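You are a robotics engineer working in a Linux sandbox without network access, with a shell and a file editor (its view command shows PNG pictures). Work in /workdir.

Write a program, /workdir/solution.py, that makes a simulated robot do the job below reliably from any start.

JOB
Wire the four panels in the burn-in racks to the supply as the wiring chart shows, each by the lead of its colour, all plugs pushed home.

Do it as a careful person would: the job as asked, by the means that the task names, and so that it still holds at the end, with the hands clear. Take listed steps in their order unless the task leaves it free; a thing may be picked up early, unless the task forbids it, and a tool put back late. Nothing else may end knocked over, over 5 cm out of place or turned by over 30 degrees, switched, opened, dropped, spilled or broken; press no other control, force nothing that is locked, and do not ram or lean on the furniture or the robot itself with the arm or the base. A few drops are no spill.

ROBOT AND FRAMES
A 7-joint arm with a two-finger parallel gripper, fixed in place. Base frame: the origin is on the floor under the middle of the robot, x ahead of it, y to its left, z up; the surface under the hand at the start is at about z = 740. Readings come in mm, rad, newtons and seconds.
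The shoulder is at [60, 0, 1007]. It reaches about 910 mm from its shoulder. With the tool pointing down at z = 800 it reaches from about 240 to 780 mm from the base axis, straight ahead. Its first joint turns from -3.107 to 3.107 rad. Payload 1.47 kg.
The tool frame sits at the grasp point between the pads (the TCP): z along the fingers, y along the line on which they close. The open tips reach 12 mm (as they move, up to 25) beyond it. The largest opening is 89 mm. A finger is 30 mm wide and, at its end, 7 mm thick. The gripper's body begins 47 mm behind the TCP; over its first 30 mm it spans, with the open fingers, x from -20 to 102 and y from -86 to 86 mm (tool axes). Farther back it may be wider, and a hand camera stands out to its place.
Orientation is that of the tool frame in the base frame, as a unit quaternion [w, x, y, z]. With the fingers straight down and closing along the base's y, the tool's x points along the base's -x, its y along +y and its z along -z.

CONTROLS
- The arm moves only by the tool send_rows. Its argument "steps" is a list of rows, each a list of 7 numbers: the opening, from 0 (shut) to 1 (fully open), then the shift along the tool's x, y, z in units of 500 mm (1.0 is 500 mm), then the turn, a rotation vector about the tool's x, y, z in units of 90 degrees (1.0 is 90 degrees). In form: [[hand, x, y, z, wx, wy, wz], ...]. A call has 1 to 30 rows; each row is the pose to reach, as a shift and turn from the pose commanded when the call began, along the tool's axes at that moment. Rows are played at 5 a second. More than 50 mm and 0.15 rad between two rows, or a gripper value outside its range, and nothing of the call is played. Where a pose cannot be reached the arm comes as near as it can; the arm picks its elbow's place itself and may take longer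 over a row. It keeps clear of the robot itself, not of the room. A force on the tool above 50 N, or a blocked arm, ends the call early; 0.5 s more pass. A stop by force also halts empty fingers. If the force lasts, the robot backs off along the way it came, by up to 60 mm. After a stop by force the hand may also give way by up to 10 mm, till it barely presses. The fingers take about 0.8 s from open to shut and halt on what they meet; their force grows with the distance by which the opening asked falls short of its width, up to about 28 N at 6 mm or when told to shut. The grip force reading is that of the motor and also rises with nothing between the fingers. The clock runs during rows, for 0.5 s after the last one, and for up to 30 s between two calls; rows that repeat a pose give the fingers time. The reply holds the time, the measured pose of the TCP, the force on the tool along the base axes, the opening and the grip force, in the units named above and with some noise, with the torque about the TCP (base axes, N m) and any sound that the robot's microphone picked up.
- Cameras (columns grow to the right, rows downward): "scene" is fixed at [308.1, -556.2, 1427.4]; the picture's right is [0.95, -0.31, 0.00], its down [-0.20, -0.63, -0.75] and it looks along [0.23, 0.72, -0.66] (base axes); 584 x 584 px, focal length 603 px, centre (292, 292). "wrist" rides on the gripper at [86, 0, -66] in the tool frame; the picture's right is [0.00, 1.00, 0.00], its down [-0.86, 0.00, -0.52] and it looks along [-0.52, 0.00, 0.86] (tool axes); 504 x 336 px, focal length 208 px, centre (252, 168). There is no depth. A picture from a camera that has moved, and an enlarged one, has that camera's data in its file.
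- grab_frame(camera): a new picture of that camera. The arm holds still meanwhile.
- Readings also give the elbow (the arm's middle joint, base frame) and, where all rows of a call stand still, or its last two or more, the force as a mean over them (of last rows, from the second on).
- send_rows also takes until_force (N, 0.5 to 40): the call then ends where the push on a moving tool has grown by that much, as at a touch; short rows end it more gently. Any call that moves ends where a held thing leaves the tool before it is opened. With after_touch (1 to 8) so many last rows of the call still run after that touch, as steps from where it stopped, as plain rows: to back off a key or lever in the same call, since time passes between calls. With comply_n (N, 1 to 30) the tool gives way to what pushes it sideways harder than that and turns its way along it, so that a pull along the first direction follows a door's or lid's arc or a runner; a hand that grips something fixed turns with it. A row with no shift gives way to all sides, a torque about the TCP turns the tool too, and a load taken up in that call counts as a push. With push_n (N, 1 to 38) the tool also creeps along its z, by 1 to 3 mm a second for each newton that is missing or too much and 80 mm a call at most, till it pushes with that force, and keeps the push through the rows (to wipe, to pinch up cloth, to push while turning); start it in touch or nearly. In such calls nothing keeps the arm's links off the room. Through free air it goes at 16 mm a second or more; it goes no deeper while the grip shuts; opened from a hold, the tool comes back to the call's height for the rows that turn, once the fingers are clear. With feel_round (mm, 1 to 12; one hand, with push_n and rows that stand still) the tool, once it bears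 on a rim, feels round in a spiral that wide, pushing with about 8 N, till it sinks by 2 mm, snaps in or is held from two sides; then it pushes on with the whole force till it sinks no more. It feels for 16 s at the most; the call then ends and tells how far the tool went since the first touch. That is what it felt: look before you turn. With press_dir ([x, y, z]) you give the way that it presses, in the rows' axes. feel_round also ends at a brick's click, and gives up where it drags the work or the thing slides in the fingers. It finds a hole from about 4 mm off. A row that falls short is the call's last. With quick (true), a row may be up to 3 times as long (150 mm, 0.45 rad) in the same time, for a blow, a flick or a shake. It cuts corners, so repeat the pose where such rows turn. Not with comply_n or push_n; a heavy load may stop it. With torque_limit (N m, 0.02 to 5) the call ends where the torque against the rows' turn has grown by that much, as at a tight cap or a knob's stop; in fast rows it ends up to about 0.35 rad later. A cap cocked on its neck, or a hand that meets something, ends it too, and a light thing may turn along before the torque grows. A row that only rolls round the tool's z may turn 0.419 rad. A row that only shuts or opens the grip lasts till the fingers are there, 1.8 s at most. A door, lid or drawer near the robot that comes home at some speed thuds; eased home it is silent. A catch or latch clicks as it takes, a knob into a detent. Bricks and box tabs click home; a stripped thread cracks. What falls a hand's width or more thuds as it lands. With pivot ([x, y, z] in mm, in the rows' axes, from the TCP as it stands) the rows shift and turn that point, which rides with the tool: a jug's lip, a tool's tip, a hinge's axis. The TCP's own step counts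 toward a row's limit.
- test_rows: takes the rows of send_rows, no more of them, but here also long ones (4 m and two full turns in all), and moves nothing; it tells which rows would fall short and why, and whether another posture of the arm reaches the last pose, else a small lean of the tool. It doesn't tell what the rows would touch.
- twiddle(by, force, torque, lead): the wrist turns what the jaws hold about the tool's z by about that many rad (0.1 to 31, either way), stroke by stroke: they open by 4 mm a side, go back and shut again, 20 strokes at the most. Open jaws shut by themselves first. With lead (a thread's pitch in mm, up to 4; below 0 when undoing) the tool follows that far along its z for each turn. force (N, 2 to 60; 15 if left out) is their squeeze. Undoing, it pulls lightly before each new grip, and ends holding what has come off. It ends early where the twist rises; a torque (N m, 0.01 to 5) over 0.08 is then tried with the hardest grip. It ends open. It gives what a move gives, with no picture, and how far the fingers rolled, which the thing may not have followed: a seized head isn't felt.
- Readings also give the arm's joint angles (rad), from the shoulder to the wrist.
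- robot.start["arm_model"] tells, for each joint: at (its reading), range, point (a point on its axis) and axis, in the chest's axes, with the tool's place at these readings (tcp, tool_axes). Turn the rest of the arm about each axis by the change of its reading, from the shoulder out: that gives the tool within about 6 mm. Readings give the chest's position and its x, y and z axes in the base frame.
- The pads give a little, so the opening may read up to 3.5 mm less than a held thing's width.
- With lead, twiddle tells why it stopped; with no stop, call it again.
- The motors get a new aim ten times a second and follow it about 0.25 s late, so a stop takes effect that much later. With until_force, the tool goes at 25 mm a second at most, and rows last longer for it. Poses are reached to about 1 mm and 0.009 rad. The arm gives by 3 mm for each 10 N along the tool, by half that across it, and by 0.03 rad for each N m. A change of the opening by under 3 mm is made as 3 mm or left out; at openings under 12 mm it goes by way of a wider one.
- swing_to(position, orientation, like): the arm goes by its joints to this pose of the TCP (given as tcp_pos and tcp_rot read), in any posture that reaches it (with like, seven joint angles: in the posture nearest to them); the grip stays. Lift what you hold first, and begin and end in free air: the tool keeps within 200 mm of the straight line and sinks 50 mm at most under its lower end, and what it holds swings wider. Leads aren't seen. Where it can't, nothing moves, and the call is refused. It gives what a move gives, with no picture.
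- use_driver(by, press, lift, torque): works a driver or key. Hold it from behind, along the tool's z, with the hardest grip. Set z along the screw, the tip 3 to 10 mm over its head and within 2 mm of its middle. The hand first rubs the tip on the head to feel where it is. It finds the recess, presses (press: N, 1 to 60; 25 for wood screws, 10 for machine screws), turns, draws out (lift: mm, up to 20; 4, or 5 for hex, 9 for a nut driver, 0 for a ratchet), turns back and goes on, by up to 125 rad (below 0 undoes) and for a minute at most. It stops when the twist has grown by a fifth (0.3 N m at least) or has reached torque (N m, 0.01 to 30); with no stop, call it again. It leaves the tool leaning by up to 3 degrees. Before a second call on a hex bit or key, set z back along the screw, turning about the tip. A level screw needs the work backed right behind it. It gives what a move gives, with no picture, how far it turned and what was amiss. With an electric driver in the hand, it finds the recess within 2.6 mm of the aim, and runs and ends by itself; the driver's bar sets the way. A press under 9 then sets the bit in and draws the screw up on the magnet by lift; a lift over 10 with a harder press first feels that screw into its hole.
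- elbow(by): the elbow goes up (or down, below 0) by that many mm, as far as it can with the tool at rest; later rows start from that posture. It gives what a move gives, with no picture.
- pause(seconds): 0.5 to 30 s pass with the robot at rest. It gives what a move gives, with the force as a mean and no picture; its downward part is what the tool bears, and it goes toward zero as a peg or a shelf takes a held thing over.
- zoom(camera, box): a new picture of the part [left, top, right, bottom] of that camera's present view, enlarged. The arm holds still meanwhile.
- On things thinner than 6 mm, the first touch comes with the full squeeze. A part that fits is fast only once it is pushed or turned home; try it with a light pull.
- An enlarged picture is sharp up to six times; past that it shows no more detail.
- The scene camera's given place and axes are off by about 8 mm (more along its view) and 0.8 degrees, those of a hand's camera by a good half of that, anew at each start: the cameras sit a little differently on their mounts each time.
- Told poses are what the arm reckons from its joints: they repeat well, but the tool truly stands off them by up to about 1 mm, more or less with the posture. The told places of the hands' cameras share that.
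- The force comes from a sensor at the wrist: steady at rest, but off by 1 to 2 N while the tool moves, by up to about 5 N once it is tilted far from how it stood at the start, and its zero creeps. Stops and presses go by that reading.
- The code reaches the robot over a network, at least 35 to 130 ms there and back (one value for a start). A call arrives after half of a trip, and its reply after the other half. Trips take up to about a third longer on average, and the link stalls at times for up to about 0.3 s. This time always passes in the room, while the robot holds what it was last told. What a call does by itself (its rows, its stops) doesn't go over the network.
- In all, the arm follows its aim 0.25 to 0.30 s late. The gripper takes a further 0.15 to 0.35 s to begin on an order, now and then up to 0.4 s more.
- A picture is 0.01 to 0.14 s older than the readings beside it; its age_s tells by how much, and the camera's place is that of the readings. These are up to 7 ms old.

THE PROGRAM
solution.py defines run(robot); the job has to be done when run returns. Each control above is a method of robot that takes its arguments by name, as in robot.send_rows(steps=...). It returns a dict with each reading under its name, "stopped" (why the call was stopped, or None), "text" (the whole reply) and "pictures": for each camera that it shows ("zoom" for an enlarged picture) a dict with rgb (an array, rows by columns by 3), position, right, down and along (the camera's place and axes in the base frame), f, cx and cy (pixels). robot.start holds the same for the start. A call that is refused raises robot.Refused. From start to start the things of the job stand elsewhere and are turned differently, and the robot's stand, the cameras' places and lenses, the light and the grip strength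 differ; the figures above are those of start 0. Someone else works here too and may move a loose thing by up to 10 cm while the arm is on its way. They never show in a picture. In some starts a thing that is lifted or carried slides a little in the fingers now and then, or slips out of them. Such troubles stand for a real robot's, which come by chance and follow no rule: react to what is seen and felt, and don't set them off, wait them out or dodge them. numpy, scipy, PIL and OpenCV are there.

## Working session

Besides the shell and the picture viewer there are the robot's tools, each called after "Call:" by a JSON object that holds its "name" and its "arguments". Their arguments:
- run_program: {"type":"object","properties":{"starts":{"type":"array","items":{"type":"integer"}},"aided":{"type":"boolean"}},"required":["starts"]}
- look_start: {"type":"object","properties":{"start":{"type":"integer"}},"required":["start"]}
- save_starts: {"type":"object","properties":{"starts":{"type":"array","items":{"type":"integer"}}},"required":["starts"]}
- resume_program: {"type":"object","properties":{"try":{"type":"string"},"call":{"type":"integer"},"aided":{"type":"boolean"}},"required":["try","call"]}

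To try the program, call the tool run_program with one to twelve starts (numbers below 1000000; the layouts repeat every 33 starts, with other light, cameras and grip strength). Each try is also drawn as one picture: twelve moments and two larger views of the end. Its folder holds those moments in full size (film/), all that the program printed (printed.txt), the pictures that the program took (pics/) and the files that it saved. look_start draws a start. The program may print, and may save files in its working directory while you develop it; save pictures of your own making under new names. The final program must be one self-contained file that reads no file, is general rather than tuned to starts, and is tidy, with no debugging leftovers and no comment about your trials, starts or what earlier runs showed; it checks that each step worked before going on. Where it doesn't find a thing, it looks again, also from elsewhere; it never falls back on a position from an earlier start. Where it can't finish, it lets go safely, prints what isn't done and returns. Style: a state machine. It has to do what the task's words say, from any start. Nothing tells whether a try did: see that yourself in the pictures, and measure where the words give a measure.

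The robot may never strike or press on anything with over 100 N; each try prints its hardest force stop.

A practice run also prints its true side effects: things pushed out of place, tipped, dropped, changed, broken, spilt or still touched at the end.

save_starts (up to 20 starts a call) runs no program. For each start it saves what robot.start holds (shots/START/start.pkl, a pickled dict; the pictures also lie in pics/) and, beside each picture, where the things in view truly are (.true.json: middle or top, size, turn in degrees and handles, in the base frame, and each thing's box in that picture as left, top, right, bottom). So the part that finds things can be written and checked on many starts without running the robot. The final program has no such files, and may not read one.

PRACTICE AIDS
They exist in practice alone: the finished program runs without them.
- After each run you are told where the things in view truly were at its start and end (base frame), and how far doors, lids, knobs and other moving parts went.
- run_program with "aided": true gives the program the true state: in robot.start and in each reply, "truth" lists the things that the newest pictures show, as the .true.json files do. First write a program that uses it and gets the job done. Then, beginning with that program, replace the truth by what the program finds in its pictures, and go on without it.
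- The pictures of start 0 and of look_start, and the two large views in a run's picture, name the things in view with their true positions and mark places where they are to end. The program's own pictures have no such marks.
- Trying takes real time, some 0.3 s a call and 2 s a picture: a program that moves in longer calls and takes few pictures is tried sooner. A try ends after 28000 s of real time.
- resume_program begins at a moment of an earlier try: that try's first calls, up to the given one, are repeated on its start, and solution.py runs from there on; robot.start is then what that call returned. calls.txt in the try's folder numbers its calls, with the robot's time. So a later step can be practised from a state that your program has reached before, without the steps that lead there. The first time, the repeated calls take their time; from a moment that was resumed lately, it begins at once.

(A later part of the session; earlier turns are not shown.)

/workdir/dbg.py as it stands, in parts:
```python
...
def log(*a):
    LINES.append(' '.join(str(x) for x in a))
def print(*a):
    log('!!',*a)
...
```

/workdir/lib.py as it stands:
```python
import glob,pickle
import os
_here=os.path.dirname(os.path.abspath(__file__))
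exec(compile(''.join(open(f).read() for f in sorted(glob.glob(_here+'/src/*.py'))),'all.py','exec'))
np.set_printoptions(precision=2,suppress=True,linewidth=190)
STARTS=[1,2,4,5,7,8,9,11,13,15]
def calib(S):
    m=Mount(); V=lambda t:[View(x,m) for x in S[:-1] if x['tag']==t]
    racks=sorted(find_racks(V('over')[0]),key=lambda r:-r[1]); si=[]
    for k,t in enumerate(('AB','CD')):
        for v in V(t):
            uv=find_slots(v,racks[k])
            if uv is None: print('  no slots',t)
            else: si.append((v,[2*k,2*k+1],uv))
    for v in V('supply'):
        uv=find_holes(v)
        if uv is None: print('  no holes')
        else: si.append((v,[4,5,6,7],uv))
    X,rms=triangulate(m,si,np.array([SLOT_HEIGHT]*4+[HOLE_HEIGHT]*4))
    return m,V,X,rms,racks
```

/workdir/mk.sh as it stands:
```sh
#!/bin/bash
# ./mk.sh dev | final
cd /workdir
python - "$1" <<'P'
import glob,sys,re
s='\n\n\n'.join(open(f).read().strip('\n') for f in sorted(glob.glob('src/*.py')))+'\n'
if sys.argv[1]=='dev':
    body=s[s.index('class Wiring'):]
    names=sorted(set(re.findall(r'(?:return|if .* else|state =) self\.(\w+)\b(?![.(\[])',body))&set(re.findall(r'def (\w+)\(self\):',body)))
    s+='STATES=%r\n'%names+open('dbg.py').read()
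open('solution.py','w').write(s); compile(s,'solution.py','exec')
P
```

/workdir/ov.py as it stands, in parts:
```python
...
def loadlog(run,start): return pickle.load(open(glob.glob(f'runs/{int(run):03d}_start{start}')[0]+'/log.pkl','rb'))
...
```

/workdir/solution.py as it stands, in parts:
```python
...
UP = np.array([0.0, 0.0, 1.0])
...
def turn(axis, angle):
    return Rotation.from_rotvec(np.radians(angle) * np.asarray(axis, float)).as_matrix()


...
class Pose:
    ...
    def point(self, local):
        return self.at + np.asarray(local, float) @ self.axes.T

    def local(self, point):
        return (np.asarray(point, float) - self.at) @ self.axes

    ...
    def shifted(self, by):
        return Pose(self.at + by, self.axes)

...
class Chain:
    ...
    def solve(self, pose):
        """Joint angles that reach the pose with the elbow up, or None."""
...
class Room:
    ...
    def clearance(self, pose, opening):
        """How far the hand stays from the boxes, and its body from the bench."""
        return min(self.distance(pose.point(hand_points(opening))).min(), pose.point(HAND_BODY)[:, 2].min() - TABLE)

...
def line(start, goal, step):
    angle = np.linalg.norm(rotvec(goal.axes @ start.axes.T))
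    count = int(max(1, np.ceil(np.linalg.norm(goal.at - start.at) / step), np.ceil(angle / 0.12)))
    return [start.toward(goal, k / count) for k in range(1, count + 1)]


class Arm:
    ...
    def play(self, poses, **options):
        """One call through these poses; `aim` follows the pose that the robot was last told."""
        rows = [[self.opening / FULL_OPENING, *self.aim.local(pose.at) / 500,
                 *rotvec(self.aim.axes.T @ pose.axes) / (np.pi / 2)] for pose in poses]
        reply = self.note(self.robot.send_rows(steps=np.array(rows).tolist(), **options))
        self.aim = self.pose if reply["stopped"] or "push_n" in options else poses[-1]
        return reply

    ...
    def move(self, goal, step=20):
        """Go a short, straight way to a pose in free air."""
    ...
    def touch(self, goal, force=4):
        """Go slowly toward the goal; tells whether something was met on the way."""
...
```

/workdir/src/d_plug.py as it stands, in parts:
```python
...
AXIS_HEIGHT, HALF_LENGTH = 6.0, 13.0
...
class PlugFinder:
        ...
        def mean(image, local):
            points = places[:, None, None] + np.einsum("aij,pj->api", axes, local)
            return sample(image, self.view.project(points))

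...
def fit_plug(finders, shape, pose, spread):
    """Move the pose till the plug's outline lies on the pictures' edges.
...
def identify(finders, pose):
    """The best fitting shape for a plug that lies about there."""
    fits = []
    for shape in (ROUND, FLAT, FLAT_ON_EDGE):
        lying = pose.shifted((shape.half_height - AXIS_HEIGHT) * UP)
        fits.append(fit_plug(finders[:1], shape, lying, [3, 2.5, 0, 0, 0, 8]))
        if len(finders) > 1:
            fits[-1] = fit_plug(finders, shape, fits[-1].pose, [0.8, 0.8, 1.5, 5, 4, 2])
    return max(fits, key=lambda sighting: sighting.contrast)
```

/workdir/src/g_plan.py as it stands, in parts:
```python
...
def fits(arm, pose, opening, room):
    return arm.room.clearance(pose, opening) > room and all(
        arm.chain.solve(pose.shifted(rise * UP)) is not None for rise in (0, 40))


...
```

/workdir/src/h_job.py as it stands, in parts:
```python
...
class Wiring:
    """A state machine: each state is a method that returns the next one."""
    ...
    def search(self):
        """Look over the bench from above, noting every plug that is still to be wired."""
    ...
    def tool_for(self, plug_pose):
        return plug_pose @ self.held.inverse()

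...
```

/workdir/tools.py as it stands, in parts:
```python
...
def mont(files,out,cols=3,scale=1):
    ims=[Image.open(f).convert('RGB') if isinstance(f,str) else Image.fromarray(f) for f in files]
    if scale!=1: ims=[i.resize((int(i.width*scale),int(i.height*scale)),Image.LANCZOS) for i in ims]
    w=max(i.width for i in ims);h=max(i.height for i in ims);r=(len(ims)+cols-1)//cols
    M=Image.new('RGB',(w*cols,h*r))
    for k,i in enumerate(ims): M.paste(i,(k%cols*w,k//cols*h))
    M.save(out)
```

View /workdir/v/a.png

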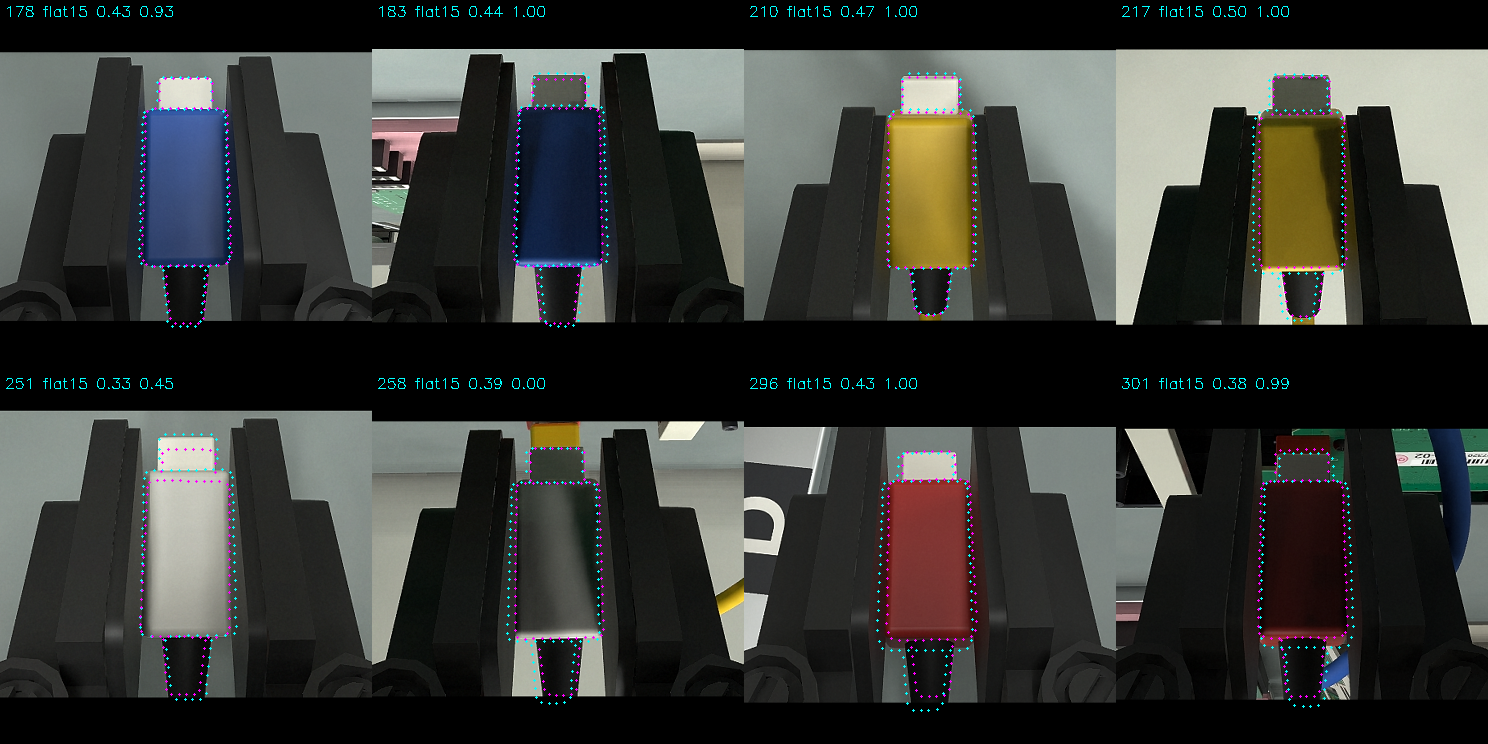

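```bash
cd /workdir; python - <<'E'
from ov import *
L=loadlog(17,5); ims=[]
g=lambda n:np.asarray([p for p in L if p['n']==n][0]['rgb'],float)
b=lambda im:np.clip(255*(im/255)**0.55,0,255).astype(np.uint8)
ims.append(cv2.resize(b(g(263))[170:300,185:315],(500,500),interpolation=cv2.INTER_CUBIC))
ims.append(cv2.resize(b(g(264))[170:400,200:430],(500,500),interpolation=cv2.INTER_CUBIC))
ims.append(cv2.resize(b(g(187))[170:300,185:315],(500,500),interpolation=cv2.INTER_CUBIC))
mont(ims,'v/a.png',3)
E
sed -n 258,268p runs/017_start5/calls.txt
```

```text
258 370.1 s zoom
259 371.6 s send_rows
260 372.4 s send_rows
261 374.0 s send_rows
262 390.4 s send_rows
263 390.5 s grab_frame
264 390.5 s zoom
265 392.0 s send_rows
266 393.8 s send_rows
267 394.9 s send_rows
268 396.1 s send_rows
```

View /workdir/v/a.png

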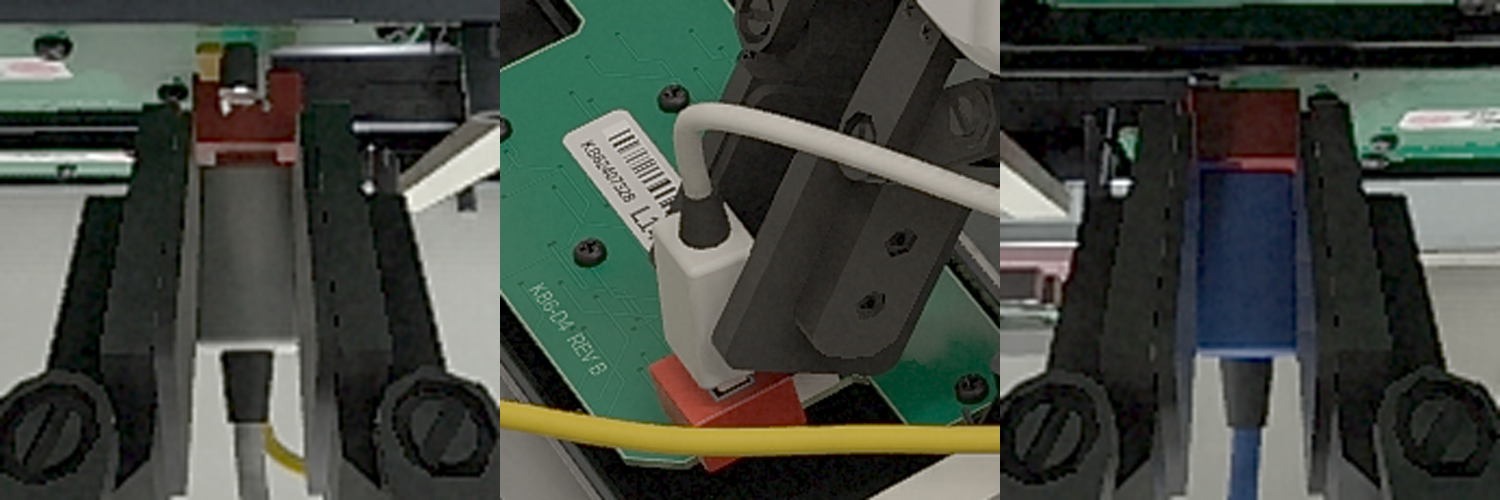

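```bash
cd /workdir; python - <<'E'
t={int(l.split()[0]):float(l.split()[1]) for l in open('runs/017_start5/calls.txt')}
import re
for l in open('runs/017_start5/log.txt'):
    m=re.match(r'\s+#(\d+) heard (\w+) stopped in row 3: it sank',l)
    if m: n=int(m[1]); print(n,m[2],'touch %.1f feel %.1f'%(t[n-1]-t[n-2],t[n]-t[n-1]))
E
cat src/h_job.py | sed -n '/def grasp/,/def inspect/p'
```

```text
58 snap touch 1.5 feel 4.7
82 snap touch 1.6 feel 4.7
106 snap touch 1.5 feel 3.5
129 snap touch 1.5 feel 4.9
152 None touch 1.5 feel 9.7
186 snap touch 1.7 feel 6.0
220 snap touch 1.5 feel 13.3
262 None touch 1.6 feel 16.4
304 snap touch 1.4 feel 8.4
    def grasp(self):
        arm, plug = self.arm, self.plug
        grasp = self.plan.grasp
        floor = TABLE + plug.shape.half_height + (LEAD_THICKNESS if self.crowded else 0)
        grasp = grasp.shifted(max(floor - plug.pose.at[2], 0) * UP)
        arm.grip(plug.shape.width + APPROACH_OPENING)
        arm.travel(grasp.shifted(40 * UP))
        arm.move(grasp.shifted(14 * UP))
        again = fit_plug([PlugFinder(arm.picture(plug.pose.at, 3), self.task.colour)], plug.shape, plug.pose, [2, 2, 0, 0, 0, 4])
        if again.contrast < 0.24 or np.linalg.norm(again.pose.at - plug.pose.at) > 2.5:
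            raise Trouble("the plug has moved")
        if arm.touch(grasp):
            if arm.pose.at[2] > grasp.at[2] + 5.5:
                raise Trouble("something is under the fingers")
            arm.move(arm.aim.shifted(TIP_GAP * UP))
        arm.grip(0)
        if abs(arm.width - plug.shape.width) > 1.5:
            raise Trouble(f"the fingers closed to {arm.width} mm")
        self.held = between_pads(arm.pose.inverse() @ plug.pose)
        arm.move(arm.aim.shifted(40 * UP), 10)
        self.check_held()
        return self.carry if self.plan.home else self.lay_down

    def lay_down(self):
        arm, spot = self.arm, self.plan.goal
        arm.travel(self.tool_for(spot).shifted(40 * UP))
        arm.move(self.tool_for(spot).shifted(12 * UP))
        arm.touch(self.tool_for(spot).shifted(0.5 * UP))
        arm.grip(self.plug.shape.width + APPROACH_OPENING)
        self.held, self.task.seen = None, spot
        arm.move(arm.aim.shifted(45 * UP))
        return self.locate

    def check_held(self):
        """Measure how the plug sits between the fingers."""
        arm, shape = self.arm, self.plug.shape
        expected = arm.pose @ self.held
        plug = fit_plug([PlugFinder(arm.picture(expected.at, 4), self.task.colour)], shape, expected, [3, 0.5, 3, 0, 6, 1])
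        if plug.contrast < 0.25:
            raise Trouble("the plug is not seen in the fingers")

    def tool_for(self, plug_pose):
        return plug_pose @ self.held.inverse()

    def carry(self):
        seat, shape = self.plan.goal, self.plug.shape
        ready = seat.shifted(-(55 if shape is ROUND else 35) * seat.axes[:, 0])
        self.arm.travel(self.tool_for(ready), self.held.point(np.concatenate([shape.tip, shape.body])))
        self.check_held()
        return self.insert

    def insert(self):
        arm, seat, shape = self.arm, self.plan.goal, self.plug.shape
        home, way = self.tool_for(seat), seat.axes[:, 0]
        arm.move(home.shifted(-(shape.tip_length + 6) * way), 10)
        arm.touch(home.shifted(3 * way), 3)
        tip = self.held.point([HALF_LENGTH + shape.tip_length, 0, 0])
        reply = arm.play([arm.aim] * 3, push_n=20, feel_round=4, press_dir=(arm.aim.axes.T @ way).tolist(), pivot=tip.tolist())
        short = (home.at - arm.pose.at) @ way
        if short > 2.5 and reply.get("heard") != "snap":
            arm.move(home.shifted(-35 * way), 5)
            raise Trouble(f"the plug stayed {short:.1f} mm short")
        return self.release

    def release(self):
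        arm, task = self.arm, self.task
        arm.grip(self.plug.shape.width + APPROACH_OPENING)
        self.held = None
        task.done = True
        for other in self.tasks:
            other.put_off = False
        arm.aim = arm.pose
        arm.move(arm.aim.shifted(-50 * arm.aim.axes[:, 2]), 10)
        arm.room.plugs[task] = Box(task.socket, (-65, -8, -8), (0, 8, 8))
        return self.choose

    def inspect(self):
```

```bash
cd /workdir; python - <<'E'
s=open('src/d_plug.py').read()
s=s.replace('''        if len(finders) > 1:
            fits[-1] = fit_plug(finders, shape, fits[-1].pose, [0.8, 0.8, 1.5, 5, 4, 2])
    return max(fits, key=lambda sighting: sighting.contrast)''','''        if len(finders) > 1:
            propped = fit_plug(finders, shape, fits[-1].pose, [0.8, 0.8, 1.5, 5, 4, 2])
            raised = propped.pose.at[2] > lying.at[2] + 1 or abs(propped.pose.axes[2, 0]) > 0.08
            fits[-1] = propped if raised else replace(propped, pose=fits[-1].pose)
    return max(fits, key=lambda sighting: sighting.contrast)''')
open('src/d_plug.py','w').write(s)
s=open('src/g_plan.py').read()
s+='''

def plan_retreat(arm):
    """Back along the fingers, out from under the lead; the hand stands up on the way if it has to."""
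    start = arm.aim
    upright = np.cross(start.axes[:, 2], -UP)
    ways = [Pose(start.at - back * start.axes[:, 2], turn(upright / max(np.linalg.norm(upright), 0.1), angle) @ start.axes)
            for back, angle in ((75, 0), (75, 12), (75, 24), (60, 24), (75, 35), (50, 0))]
    for goal in ways:
        if arm.chain.solve(goal) is not None and all(
                arm.room.clearance(pose, arm.opening) > min(1 + k, 8) for k, pose in enumerate(line(start, goal, 5))):
            return goal
    return start.shifted(50 * UP)
'''
open('src/g_plan.py','w').write(s)
s=open('src/h_job.py').read()
s=s.replace("arm.move(arm.aim.shifted(-50 * arm.aim.axes[:, 2]), 10)","arm.move(plan_retreat(arm), 8)")
open('src/h_job.py','w').write(s)
E
cat > exp_probe.py <<'E'

def probe_insert(s):
    arm, seat, shape = s.arm, s.plan.goal, s.plug.shape
    home, way = s.tool_for(seat), seat.axes[:, 0]
    tip=np.array([HALF_LENGTH+shape.tip_length,0,0]); T=shape.tip_length
    err=lambda: seat.local((arm.pose@s.held).point(tip))-tip
    arm.move(home.shifted(-(T + 6) * way), 10); res=[]
    def probe(y,z):
        h=home.shifted(seat.axes@[0,y,z])
        arm.move(h.shifted(-(T+3)*way),5); e0=err()
        met=arm.touch(h.shifted(-(T-3)*way),3); e=err(); res.append((e,met))
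        log('      probe',y,z,'before',e0,'after',e,'RIM' if met else 'in',np.array(s.robot.last['wrist_force'])@seat.axes)
        arm.move(arm.aim.shifted(-(e[0]+T+3)*way),5)
    for y,z in ((0,0),(0,.8),(0,-.8),(0,1.6),(0,-1.6),(.8,0),(-.8,0),(1.6,0),(-1.6,0)): probe(y,z)
    good=[e for e,m in res if not m]; c=np.mean(good,0) if good else np.zeros(3)
    h=home.shifted(seat.axes@[0,c[1],c[2]]); arm.move(h.shifted(-(T+3)*way),5)
    met=arm.touch(h.shifted(3*way),3); log('      centre',c,'touch',err())
    if err()[0]>-T+1.8:
        r=arm.play(line(arm.aim,arm.aim.shifted(10*way),2),until_force=22); log('      push',err(),r.get('heard'),r['stopped'] and r['stopped'][:60])
        if r.get('heard')=='snap': return s.release
    s.robot.n+=0
    r=arm.play([arm.aim] * 3, push_n=20, feel_round=4, press_dir=(arm.aim.axes.T @ way).tolist(), pivot=s.held.point(tip).tolist()); log('      felt',err(),r.get('heard'))
    return s.release
probe_insert.__name__='insert'
_ins=Wiring.insert
Wiring.insert=lambda s: probe_insert(s) if s.task.kind=='flat' or s.task.colour=='red' else _ins(s)
SHOTS=0
E
./mk.sh dev; cat exp_probe.py >> solution.py
```

```text
(no output)
```

Call:
{"name": "run_program", "arguments": {"starts": [0,1,7], "aided": true}}

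```text
start 0: the program ran to its end; ended at 683 s after 530 calls; force stops 0; side effects: none; picture: runs/018_start0/film.png
truly, at the start (base frame, mm): red test lead middle [572.0, 33.0, 742.0]; flat red plug middle [533.0, -225.0, 746.0], turned -122.0 degrees; round red plug middle [609.0, 292.0, 746.0], turned -7.0 degrees; yellow test lead middle [483.0, 270.0, 742.0]; flat yellow plug middle [524.0, 527.0, 746.0], turned -150.0 degrees; round yellow plug middle [442.0, 11.0, 746.0], turned -7.0 degrees; blue test lead middle [481.0, 99.0, 742.0]; flat blue plug middle [430.0, -157.0, 746.0], turned -135.0 degrees; round blue plug middle [532.0, 356.0, 746.0], turned -10.0 degrees; white test lead middle [595.0, 208.0, 743.0]; flat white plug middle [567.0, 464.0, 746.0], turned 15.0 degrees; round white plug middle [677.0, -38.0, 746.0], turned -160.0 degrees
truly, at the end (base frame, mm): red test lead middle [602.0, 17.0, 788.0]; flat red plug middle [685.0, -125.0, 789.0], turned -89.0 degrees; round red plug middle [642.0, 58.0, 780.0], turned 98.0 degrees; yellow test lead middle [515.0, 276.0, 749.0]; flat yellow plug middle [523.0, 524.0, 746.0], turned -36.0 degrees; round yellow plug middle [642.0, 106.0, 780.0], turned 91.0 degrees; blue test lead middle [629.0, -8.0, 780.0]; flat blue plug middle [686.0, -205.0, 791.0], turned 90.0 degrees; round blue plug middle [642.0, 154.0, 780.0], turned -104.0 degrees; white test lead middle [587.0, 242.0, 760.0]; flat white plug middle [687.0, 336.0, 755.0], turned -134.0 degrees; round white plug middle [642.0, 202.0, 780.0], turned -92.0 degrees; wiring chart middle [882.0, 126.0, 908.0], turned -87.0 degrees
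done 7 fails [0, 0, 0, 0, 8, 0, 0, 0] calls 530 clock 682.7 cpu 28

start 1: the program ran to its end; ended at 826 s after 644 calls; force stops 0; side effects: none; picture: runs/018_start1/film.png
truly, at the start (base frame, mm): red test lead middle [425.0, 108.0, 742.0]; flat red plug middle [464.0, -150.0, 746.0], turned -97.0 degrees; round red plug middle [386.0, 368.0, 746.0], turned 10.0 degrees; yellow test lead middle [495.0, 115.0, 742.0]; flat yellow plug middle [495.0, 376.0, 746.0], turned -136.0 degrees; round yellow plug middle [495.0, -147.0, 746.0], turned 1.0 degrees; blue test lead middle [558.0, -59.0, 742.0]; flat blue plug middle [498.0, -312.0, 746.0], turned -102.0 degrees; round blue plug middle [623.0, 195.0, 746.0], turned -12.0 degrees; white test lead middle [557.0, 95.0, 743.0]; flat white plug middle [567.0, 356.0, 746.0], turned -131.0 degrees; round white plug middle [554.0, -167.0, 746.0], turned -22.0 degrees
truly, at the end (base frame, mm): red test lead middle [567.0, -65.0, 799.0]; flat red plug middle [685.0, -175.0, 789.0], turned 90.0 degrees; round red plug middle [642.0, 8.0, 780.0], turned -82.0 degrees; yellow test lead middle [604.0, 256.0, 784.0]; flat yellow plug middle [686.0, 435.0, 789.0], turned 91.0 degrees; round yellow plug middle [642.0, 56.0, 780.0], turned 92.0 degrees; blue test lead middle [638.0, -80.0, 786.0]; flat blue plug middle [685.0, -256.0, 789.0], turned 88.0 degrees; round blue plug middle [628.0, 156.0, 746.0], turned 162.0 degrees; white test lead middle [595.0, 180.0, 783.0]; flat white plug middle [684.0, 353.0, 790.0], turned 91.0 degrees; round white plug middle [615.0, 17.0, 751.0], turned -97.0 degrees; wiring chart middle [882.0, 69.0, 908.0], turned -90.0 degrees
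done 6 fails [0, 8, 0, 8, 5, 0, 0, 0] calls 644 clock 826.0 cpu 35

start 7: the program ran to its end; ended at 655 s after 539 calls; force stops 0; side effects: none; picture: runs/018_start7/film.png
truly, at the start (base frame, mm): red test lead middle [477.0, 47.0, 743.0]; flat red plug middle [466.0, -212.0, 746.0], turned -120.0 degrees; round red plug middle [460.0, 307.0, 746.0], turned -11.0 degrees; yellow test lead middle [468.0, 235.0, 742.0]; flat yellow plug middle [525.0, 487.0, 746.0], turned -117.0 degrees; round yellow plug middle [410.0, -17.0, 746.0], turned -9.0 degrees; blue test lead middle [560.0, 36.0, 742.0]; flat blue plug middle [534.0, -223.0, 746.0], turned -100.0 degrees; round blue plug middle [587.0, 297.0, 746.0], turned -4.0 degrees; white test lead middle [539.0, 156.0, 743.0]; flat white plug middle [525.0, 416.0, 746.0], turned -115.0 degrees; round white plug middle [554.0, -106.0, 747.0], turned -29.0 degrees; wiring chart middle [888.0, 133.0, 908.0], turned -90.0 degrees
truly, at the end (base frame, mm): red test lead middle [582.0, 7.0, 794.0]; flat red plug middle [685.0, -124.0, 789.0], turned 89.0 degrees; round red plug middle [642.0, 58.0, 780.0], turned -97.0 degrees; yellow test lead middle [503.0, 252.0, 753.0]; flat yellow plug middle [525.0, 489.0, 746.0], turned -131.0 degrees; round yellow plug middle [642.0, 106.0, 780.0], turned 96.0 degrees; blue test lead middle [551.0, 31.0, 752.0]; flat blue plug middle [535.0, -213.0, 746.0], turned -165.0 degrees; white test lead middle [609.0, 224.0, 759.0]; flat white plug middle [719.0, 392.0, 771.0], turned 18.0 degrees; round white plug middle [642.0, 201.0, 780.0], turned -85.0 degrees; wiring chart middle [888.0, 133.0, 908.0], turned -90.0 degrees
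done 6 fails [0, 1, 0, 0, 8, 0, 8, 0] calls 539 clock 655.0 cpu 36
```

```bash
cd /workdir; python - <<'E'
import re,numpy as np
for s in (0,1,7):
    cur=None
    for l in open(f'runs/018_start{s}/log.txt'):
        m=re.match(r'#\d+ locate (.*)',l)
        if m: cur=m[1]
        m=re.search(r'tilt (\w+)',l)
        if m: tilt=m[1]
        if re.match(r'#\d+ insert',l): line=f'{s} {l.split()[0]} {cur[:3]} {cur[-1]} a={tilt}:'
        m=re.search(r'probe .* after \[(.*?)\] (\w+)',l)
        if m: e=[float(x) for x in m[1].split()]; line+=' %s(%.1f,%.1f)'%('X' if m[2]=='RIM' else 'o',e[1],e[2])+('%.0f'%e[0] if m[2]=='RIM' else '')
        if 'centre' in l and 'touch' in l: print(line); print('    ',l.strip())
        if re.search(r'  (push|felt) ',l): print('    ',l.strip()[:60])
E
grep -h '!!' runs/018_*/log.txt | cut -c1-90 | sort | uniq -c
```

```text
0 #141 whi 1 a=0: X(-0.2,0.0)-11 X(-0.3,0.3)-11 X(-0.5,-0.3)-11 X(-0.2,0.5)-11 X(0.3,-2.2)-10 X(-0.3,0.2)-10 X(-0.6,0.3)-11 X(-0.4,-0.0)-10 X(-0.4,-0.3)-11
     centre [0. 0. 0.] touch [-11.1   0.2  -0. ]
     felt [-0.9 -0.6  0. ] snap
0 #217 blu 2 a=0: X(0.1,-0.3)-6 o(0.1,0.4) X(0.1,-0.5)-6 X(-0.1,0.7)-6 X(-0.5,-1.8)-6 X(0.6,-0.3)-6 X(-0.7,-0.2)-6 X(1.4,-0.3)-6 o(-1.6,-0.5)
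     centre [-6.2 -0.8 -0.1] touch [-6.2 -0.6 -0.1]
     felt [0.4 0.  1.6] snap
0 #217 blu 2 a=0: X(0.1,-0.3)-6 o(0.1,0.4) X(0.1,-0.5)-6 X(-0.1,0.7)-6 X(-0.5,-1.8)-6 X(0.6,-0.3)-6 X(-0.7,-0.2)-6 X(1.4,-0.3)-6 o(-1.6,-0.5) X(0.0,0.0)-9 X(-0.1,0.3)-7 X(0.0,0.2)-9 X(0.2,0.3)-8 X(0.5,-1.4)-7 X(0.4,0.1)-8 X(-0.6,0.2)-8 X(1.5,0.2)-8 X(-1.4,0.1)-7
     centre [0. 0. 0.] touch [-7.4 -0.4  0.1]
     felt [-0.6  0.3  0.4] snap
0 #217 blu 2 a=0: X(0.1,-0.3)-6 o(0.1,0.4) X(0.1,-0.5)-6 X(-0.1,0.7)-6 X(-0.5,-1.8)-6 X(0.6,-0.3)-6 X(-0.7,-0.2)-6 X(1.4,-0.3)-6 o(-1.6,-0.5) X(0.0,0.0)-9 X(-0.1,0.3)-7 X(0.0,0.2)-9 X(0.2,0.3)-8 X(0.5,-1.4)-7 X(0.4,0.1)-8 X(-0.6,0.2)-8 X(1.5,0.2)-8 X(-1.4,0.1)-7 X(-0.0,1.0)-9 X(-0.1,0.8)-9 X(-0.4,-1.2)-9 X(-0.3,0.8)-8 X(0.6,-1.6)-9 X(0.6,-0.4)-9 X(-0.5,0.3)-10 X(1.7,-0.4)-8 X(-1.1,0.4)-9
     centre [0. 0. 0.] touch [-8.6  0.1  0.3]
     felt [-1.8 -1.5  0.1] snap
1 #82 whi 1 a=0: X(0.3,-0.6)-11 X(0.3,-0.2)-11 X(-0.0,-0.6)-10 X(0.1,0.2)-10 X(0.1,-1.0)-10 X(0.4,-0.7)-10 X(0.1,-1.0)-10 X(0.1,-1.3)-10 X(-0.6,-0.9)-10
     centre [0. 0. 0.] touch [-9.6  0.3 -1.2]
     felt [-0.3  0.3 -1.2] snap
1 #82 whi 1 a=0: X(0.3,-0.6)-11 X(0.3,-0.2)-11 X(-0.0,-0.6)-10 X(0.1,0.2)-10 X(0.1,-1.0)-10 X(0.4,-0.7)-10 X(0.1,-1.0)-10 X(0.1,-1.3)-10 X(-0.6,-0.9)-10 X(-0.6,0.0)-6 X(-0.3,-0.1)-6 X(0.1,-0.0)-8 X(-0.5,0.1)-6 X(0.0,-1.8)-6 X(0.7,0.2)-8 X(-1.2,0.1)-6 X(1.5,0.0)-8 X(-1.9,-0.2)-6
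     centre [0. 0. 0.] touch [-7.3  0.6  0.1]
     felt [ 0.3  0.5 -0. ] snap
1 #82 whi 1 a=0: X(0.3,-0.6)-11 X(0.3,-0.2)-11 X(-0.0,-0.6)-10 X(0.1,0.2)-10 X(0.1,-1.0)-10 X(0.4,-0.7)-10 X(0.1,-1.0)-10 X(0.1,-1.3)-10 X(-0.6,-0.9)-10 X(-0.6,0.0)-6 X(-0.3,-0.1)-6 X(0.1,-0.0)-8 X(-0.5,0.1)-6 X(0.0,-1.8)-6 X(0.7,0.2)-8 X(-1.2,0.1)-6 X(1.5,0.0)-8 X(-1.9,-0.2)-6 X(-0.3,-0.2)-6 X(0.1,-0.1)-7 X(-0.2,-0.2)-6 X(0.1,2.2)-6 X(-0.5,0.0)-7 X(0.4,-0.3)-6 X(-1.1,-0.5)-7 X(1.1,-0.4)-7 X(-2.4,-0.2)-6
     centre [0. 0. 0.] touch [-6.  -0.9 -0.2]
     felt [ 1.2 -0.4 -0.3] snap
1 #82 whi 1 a=0: X(0.3,-0.6)-11 X(0.3,-0.2)-11 X(-0.0,-0.6)-10 X(0.1,0.2)-10 X(0.1,-1.0)-10 X(0.4,-0.7)-10 X(0.1,-1.0)-10 X(0.1,-1.3)-10 X(-0.6,-0.9)-10 X(-0.6,0.0)-6 X(-0.3,-0.1)-6 X(0.1,-0.0)-8 X(-0.5,0.1)-6 X(0.0,-1.8)-6 X(0.7,0.2)-8 X(-1.2,0.1)-6 X(1.5,0.0)-8 X(-1.9,-0.2)-6 X(-0.3,-0.2)-6 X(0.1,-0.1)-7 X(-0.2,-0.2)-6 X(0.1,2.2)-6 X(-0.5,0.0)-7 X(0.4,-0.3)-6 X(-1.1,-0.5)-7 X(1.1,-0.4)-7 X(-2.4,-0.2)-6 X(-0.2,-0.6)-6 X(0.2,-0.1)-6 X(0.0,-0.5)-7 X(1.1,1.8)-6 X(0.1,-1.1)-8 X(0.9,-0.6)-7 o(-0.7,-0.6) o(2.1,-0.5) o(-1.1,-0.4)
     centre [-6.2  0.1 -0.5] touch [-6.9  0.2 -0.7]
     felt [ 0.9 -0.3 -0.9] snap
1 #82 whi 1 a=0: X(0.3,-0.6)-11 X(0.3,-0.2)-11 X(-0.0,-0.6)-10 X(0.1,0.2)-10 X(0.1,-1.0)-10 X(0.4,-0.7)-10 X(0.1,-1.0)-10 X(0.1,-1.3)-10 X(-0.6,-0.9)-10 X(-0.6,0.0)-6 X(-0.3,-0.1)-6 X(0.1,-0.0)-8 X(-0.5,0.1)-6 X(0.0,-1.8)-6 X(0.7,0.2)-8 X(-1.2,0.1)-6 X(1.5,0.0)-8 X(-1.9,-0.2)-6 X(-0.3,-0.2)-6 X(0.1,-0.1)-7 X(-0.2,-0.2)-6 X(0.1,2.2)-6 X(-0.5,0.0)-7 X(0.4,-0.3)-6 X(-1.1,-0.5)-7 X(1.1,-0.4)-7 X(-2.4,-0.2)-6 X(-0.2,-0.6)-6 X(0.2,-0.1)-6 X(0.0,-0.5)-7 X(1.1,1.8)-6 X(0.1,-1.1)-8 X(0.9,-0.6)-7 o(-0.7,-0.6) o(2.1,-0.5) o(-1.1,-0.4) o(-0.4,-0.3) o(-0.7,0.6) o(-0.5,-1.1) o(-0.6,1.3) o(-0.2,-1.9) o(-0.7,-0.2) X(-1.1,0.5)-7 X(0.0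,0.1)-7 X(-0.8,-0.5)-7
     centre [-5.9 -0.5 -0.3] touch [-5.9 -0.8 -0.2]
     felt [ 0.8 -0.5  0.8] snap
7 #83 whi 1 a=0: X(0.2,0.6)-9 X(0.4,0.1)-9 X(0.4,-0.5)-8 X(0.2,0.9)-9 X(0.3,-1.9)-9 X(0.3,0.2)-9 X(0.4,0.3)-9 X(0.4,0.1)-9 X(-1.4,-0.5)-8
     centre [0. 0. 0.] touch [-9.1  0.1 -0.4]
     felt [ 0.8  0.1 -0.2] snap
7 #190 blu 2 a=0: o(-0.2,-0.5) X(-0.4,0.7)-6 o(-0.3,-1.6) X(0.1,1.3)-6 o(-0.3,-2.1) X(-0.3,-0.6)-6 o(-0.3,-1.0) X(1.8,-0.2)-6 X(-0.4,-1.6)-6
     centre [-6.1 -0.2 -1.3] touch [-6.2 -0.3 -2.6]
     felt [-3.  -0.4 -2. ] None
7 #190 blu 2 a=0: o(-0.2,-0.5) X(-0.4,0.7)-6 o(-0.3,-1.6) X(0.1,1.3)-6 o(-0.3,-2.1) X(-0.3,-0.6)-6 o(-0.3,-1.0) X(1.8,-0.2)-6 X(-0.4,-1.6)-6 X(0.1,0.6)-7 X(-0.3,0.6)-6 X(0.3,0.8)-7 X(-0.6,0.6)-6 o(0.2,-1.2) X(0.4,0.7)-6 X(-1.2,0.6)-6 X(0.7,0.7)-6 X(-1.6,0.6)-7
     centre [-5.7  0.2 -1.2] touch [-7.3 -0.1  0.4]
     felt [ 0.6 -0.1  0.7] snap
      1 !! <lambda>: the plug stayed 4.1 mm short
      1 !! <lambda>: the plug stayed 4.8 mm short
      1 !! carry: a move ended early: the held thing left the tool; the commanded pose is now the 
      3 !! chart: A yellow 3, B white 1, C red 4, D blue 2
     14 !! grasp: the plug has moved
     10 !! locate: the hand cannot get at the plug
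      6 !! locate: the plug is no longer where it was seen
     13 !! locate: what lies there is not the plug
      1 !! not done: blue lead to channel 2
      1 !! not done: blue lead to panel D
      1 !! not done: white lead to channel 1
      2 !! not done: yellow lead to panel A
      2 !! survey: the chart or some sockets could not be made out
```

```bash
cd /workdir; ls; wc -l src/*; cat mk.sh; cat dbg.py
```

```text
ba0.py
dbg.py
dev.py
exp_probe.py
geo0.py
held.py
kin.py
lib.py
mk.sh
ov.py
pics
raw.py
runs
shots
show.py
solution.py
src
start0
t1.py
t10.py
t2.py
t3.py
t4.py
t5.py
t6.py
t7.py
t8.py
t9.py
tools.py
v
   87 src/a_head.py
   89 src/b_view.py
  147 src/c_fix.py
  185 src/d_plug.py
  133 src/e_model.py
  137 src/f_arm.py
  106 src/g_plan.py
  286 src/h_job.py
 1170 total
#!/bin/bash
# ./mk.sh dev | final
cd /workdir
python - "$1" <<'P'
import glob,sys,re
s='\n\n\n'.join(open(f).read().strip('\n') for f in sorted(glob.glob('src/*.py')))+'\n'
if sys.argv[1]=='dev':
    body=s[s.index('class Wiring'):]
    names=sorted(set(re.findall(r'(?:return|if .* else|state =) self\.(\w+)\b(?![.(\[])',body))&set(re.findall(r'def (\w+)\(self\):',body)))
    s+='STATES=%r\n'%names+open('dbg.py').read()
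open('solution.py','w').write(s); compile(s,'solution.py','exec')
P

# ======== development only
import pickle, time
np.set_printoptions(precision=1, suppress=True, linewidth=200)
LOG=[]; LINES=[]
_print=print
def log(*a):
    LINES.append(' '.join(str(x) for x in a))
def print(*a):
    log('!!',*a)
class Spy:
    def __init__(s,r): s.r=r; s.start=r.start; s.Refused=r.Refused; s.n=0; s.truth={}; s.tag=''; s.last=r.start; s.npic=0
    def __getattr__(s,name):
        f=getattr(s.r,name)
        def call(**k):
            s.n+=1
            try: d=f(**k)
            except s.Refused as e:
                s.n-=1; log('      #%d REFUSED'%s.n,name,e,str(k)[:200]); raise
            if 'tcp_pos' in d: s.last=d
            t=d.get('truth')
            if t: s.truth={x['name']:x for x in (t['things'] if isinstance(t,dict) else t)}
            for c,p in (d.get('pictures') or {}).items():
                LOG.append(dict(p,n=s.n,tag=s.tag,tcp=s.last['tcp_pos'],rot=s.last['tcp_rot'],w=s.last['gripper_width'],truth=s.truth,held=W.held and (W.held.at,W.held.axes),task=W.task and W.task.name,mount=(W.arm.mount.error.at,W.arm.mount.error.axes)))
            if d.get('heard') or (d.get('stopped') and 'until_force' not in k): log('      #%d'%s.n,'heard',d.get('heard'),(d.get('stopped') or '')[:150],d['wrist_force'])
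            if name=='swing_to':
                dq=np.array(d['joint angles'])-k['like']
                if np.abs(dq).max()>0.3: log('      #%d swing dq'%s.n,dq,np.array(k['like']))
            if name in('send_rows','swing_to'):
                extra=[l for l in d['text'].split('\n') if l.split(':')[0] not in('clock','tcp_pos','tcp_rot','wrist_force','wrist_torque','gripper_width','grasp_force','joint angles','elbow','chest position','chest axes',"joints allow a turn about the tool's z of",'stops so far','mean force','heard','stopped','truth')]
                if extra and not d['stopped']: log('      #%d'%s.n,str(extra)[:300],d['joint angles'],d['tcp_pos'])
            return d
        return call
def pdiff(a,b):
    return '%s %s'%(a.local(b.at),np.degrees(rotvec(a.axes.T@b.axes)))
_fit=fit_plug
def fit_plug(finders,shape,pose,spread):
    r=_fit(finders,shape,pose,spread)
    if W.robot.tag not in('search',) and list(spread)!=[3,2.5,0,0,0,8]: log('      fit#%d'%W.robot.n,shape.kind,shape.width,'%.2f %.2f'%(r.contrast,r.coloured),pdiff(pose,r.pose))
    LOG[-1].setdefault('fits',[]).append((shape.kind,shape.width,pose.at,pose.axes,r.pose.at,r.pose.axes,r.contrast,r.coloured))
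    return r
SHOTS=1
def shots(s):
    s.arm.picture(); v=View(s.robot.start['pictures']['scene'],Mount()); u=np.clip(v.project(s.task.socket.at+[0,0,30]),60,524).astype(int)
    s.robot.zoom(camera='scene',box=[int(u[0])-60,int(u[1])-60,int(u[0])+60,int(u[1])+60])
def wrap(name):
    f=getattr(Wiring,name)
    def g(s):
        s.robot.tag=name; n=s.robot.n
        if name not in('choose',): log('#%d %s %s'%(n,name,s.task.name if s.task and name in('locate','search') else ''))
        if name=='release' and s.task.kind=='flat' and SHOTS: shots(s)
        try:
            r=f(s)
            if name=='release' and s.task.kind=='flat' and SHOTS: shots(s)
        finally:
            if name=='survey' and s.tasks: log('   mount',s.arm.mount.error.at,[t.socket.at for t in s.tasks[::4]])
            if name=='locate' and s.plug: 
                t=s.robot.truth.get('%s %s plug'%(s.task.kind,s.task.colour))
                log('   at',s.plug.pose.at,'yaw %.0f'%yaw_of(s.plug.pose.axes[:,0]),t and (t['centre'],t['yaw']),'tilt',s.plan and round(np.degrees(np.arccos(min(1,-s.plan.grasp.axes[2,2])))),'crowded',getattr(s,'crowded',None))
            if name=='grasp': log('   width',s.arm.width)
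            if name=='insert' and s.held: log('   end',pdiff(s.plan.goal,s.arm.pose@s.held),'q',s.arm.joints)
        return r
    g.__name__=name; setattr(Wiring,name,g)
for _n in STATES: wrap(_n)
def run(robot):
    global W
    W=Wiring(Spy(robot)); t=time.process_time()
    try: W.run()
    except Exception:
        import traceback; log(traceback.format_exc()); _print('CRASH',traceback.format_exc()[-200:])
    finally:
        pickle.dump(LOG,open('log.pkl','wb')); open('log.txt','w').write('\n'.join(LINES)+'\n')
    _print('done',sum(t.done for t in W.tasks),'fails',[t.failures for t in W.tasks],'calls',W.robot.n,'clock',W.robot.last['clock'],'cpu %.0f'%(time.process_time()-t))
```

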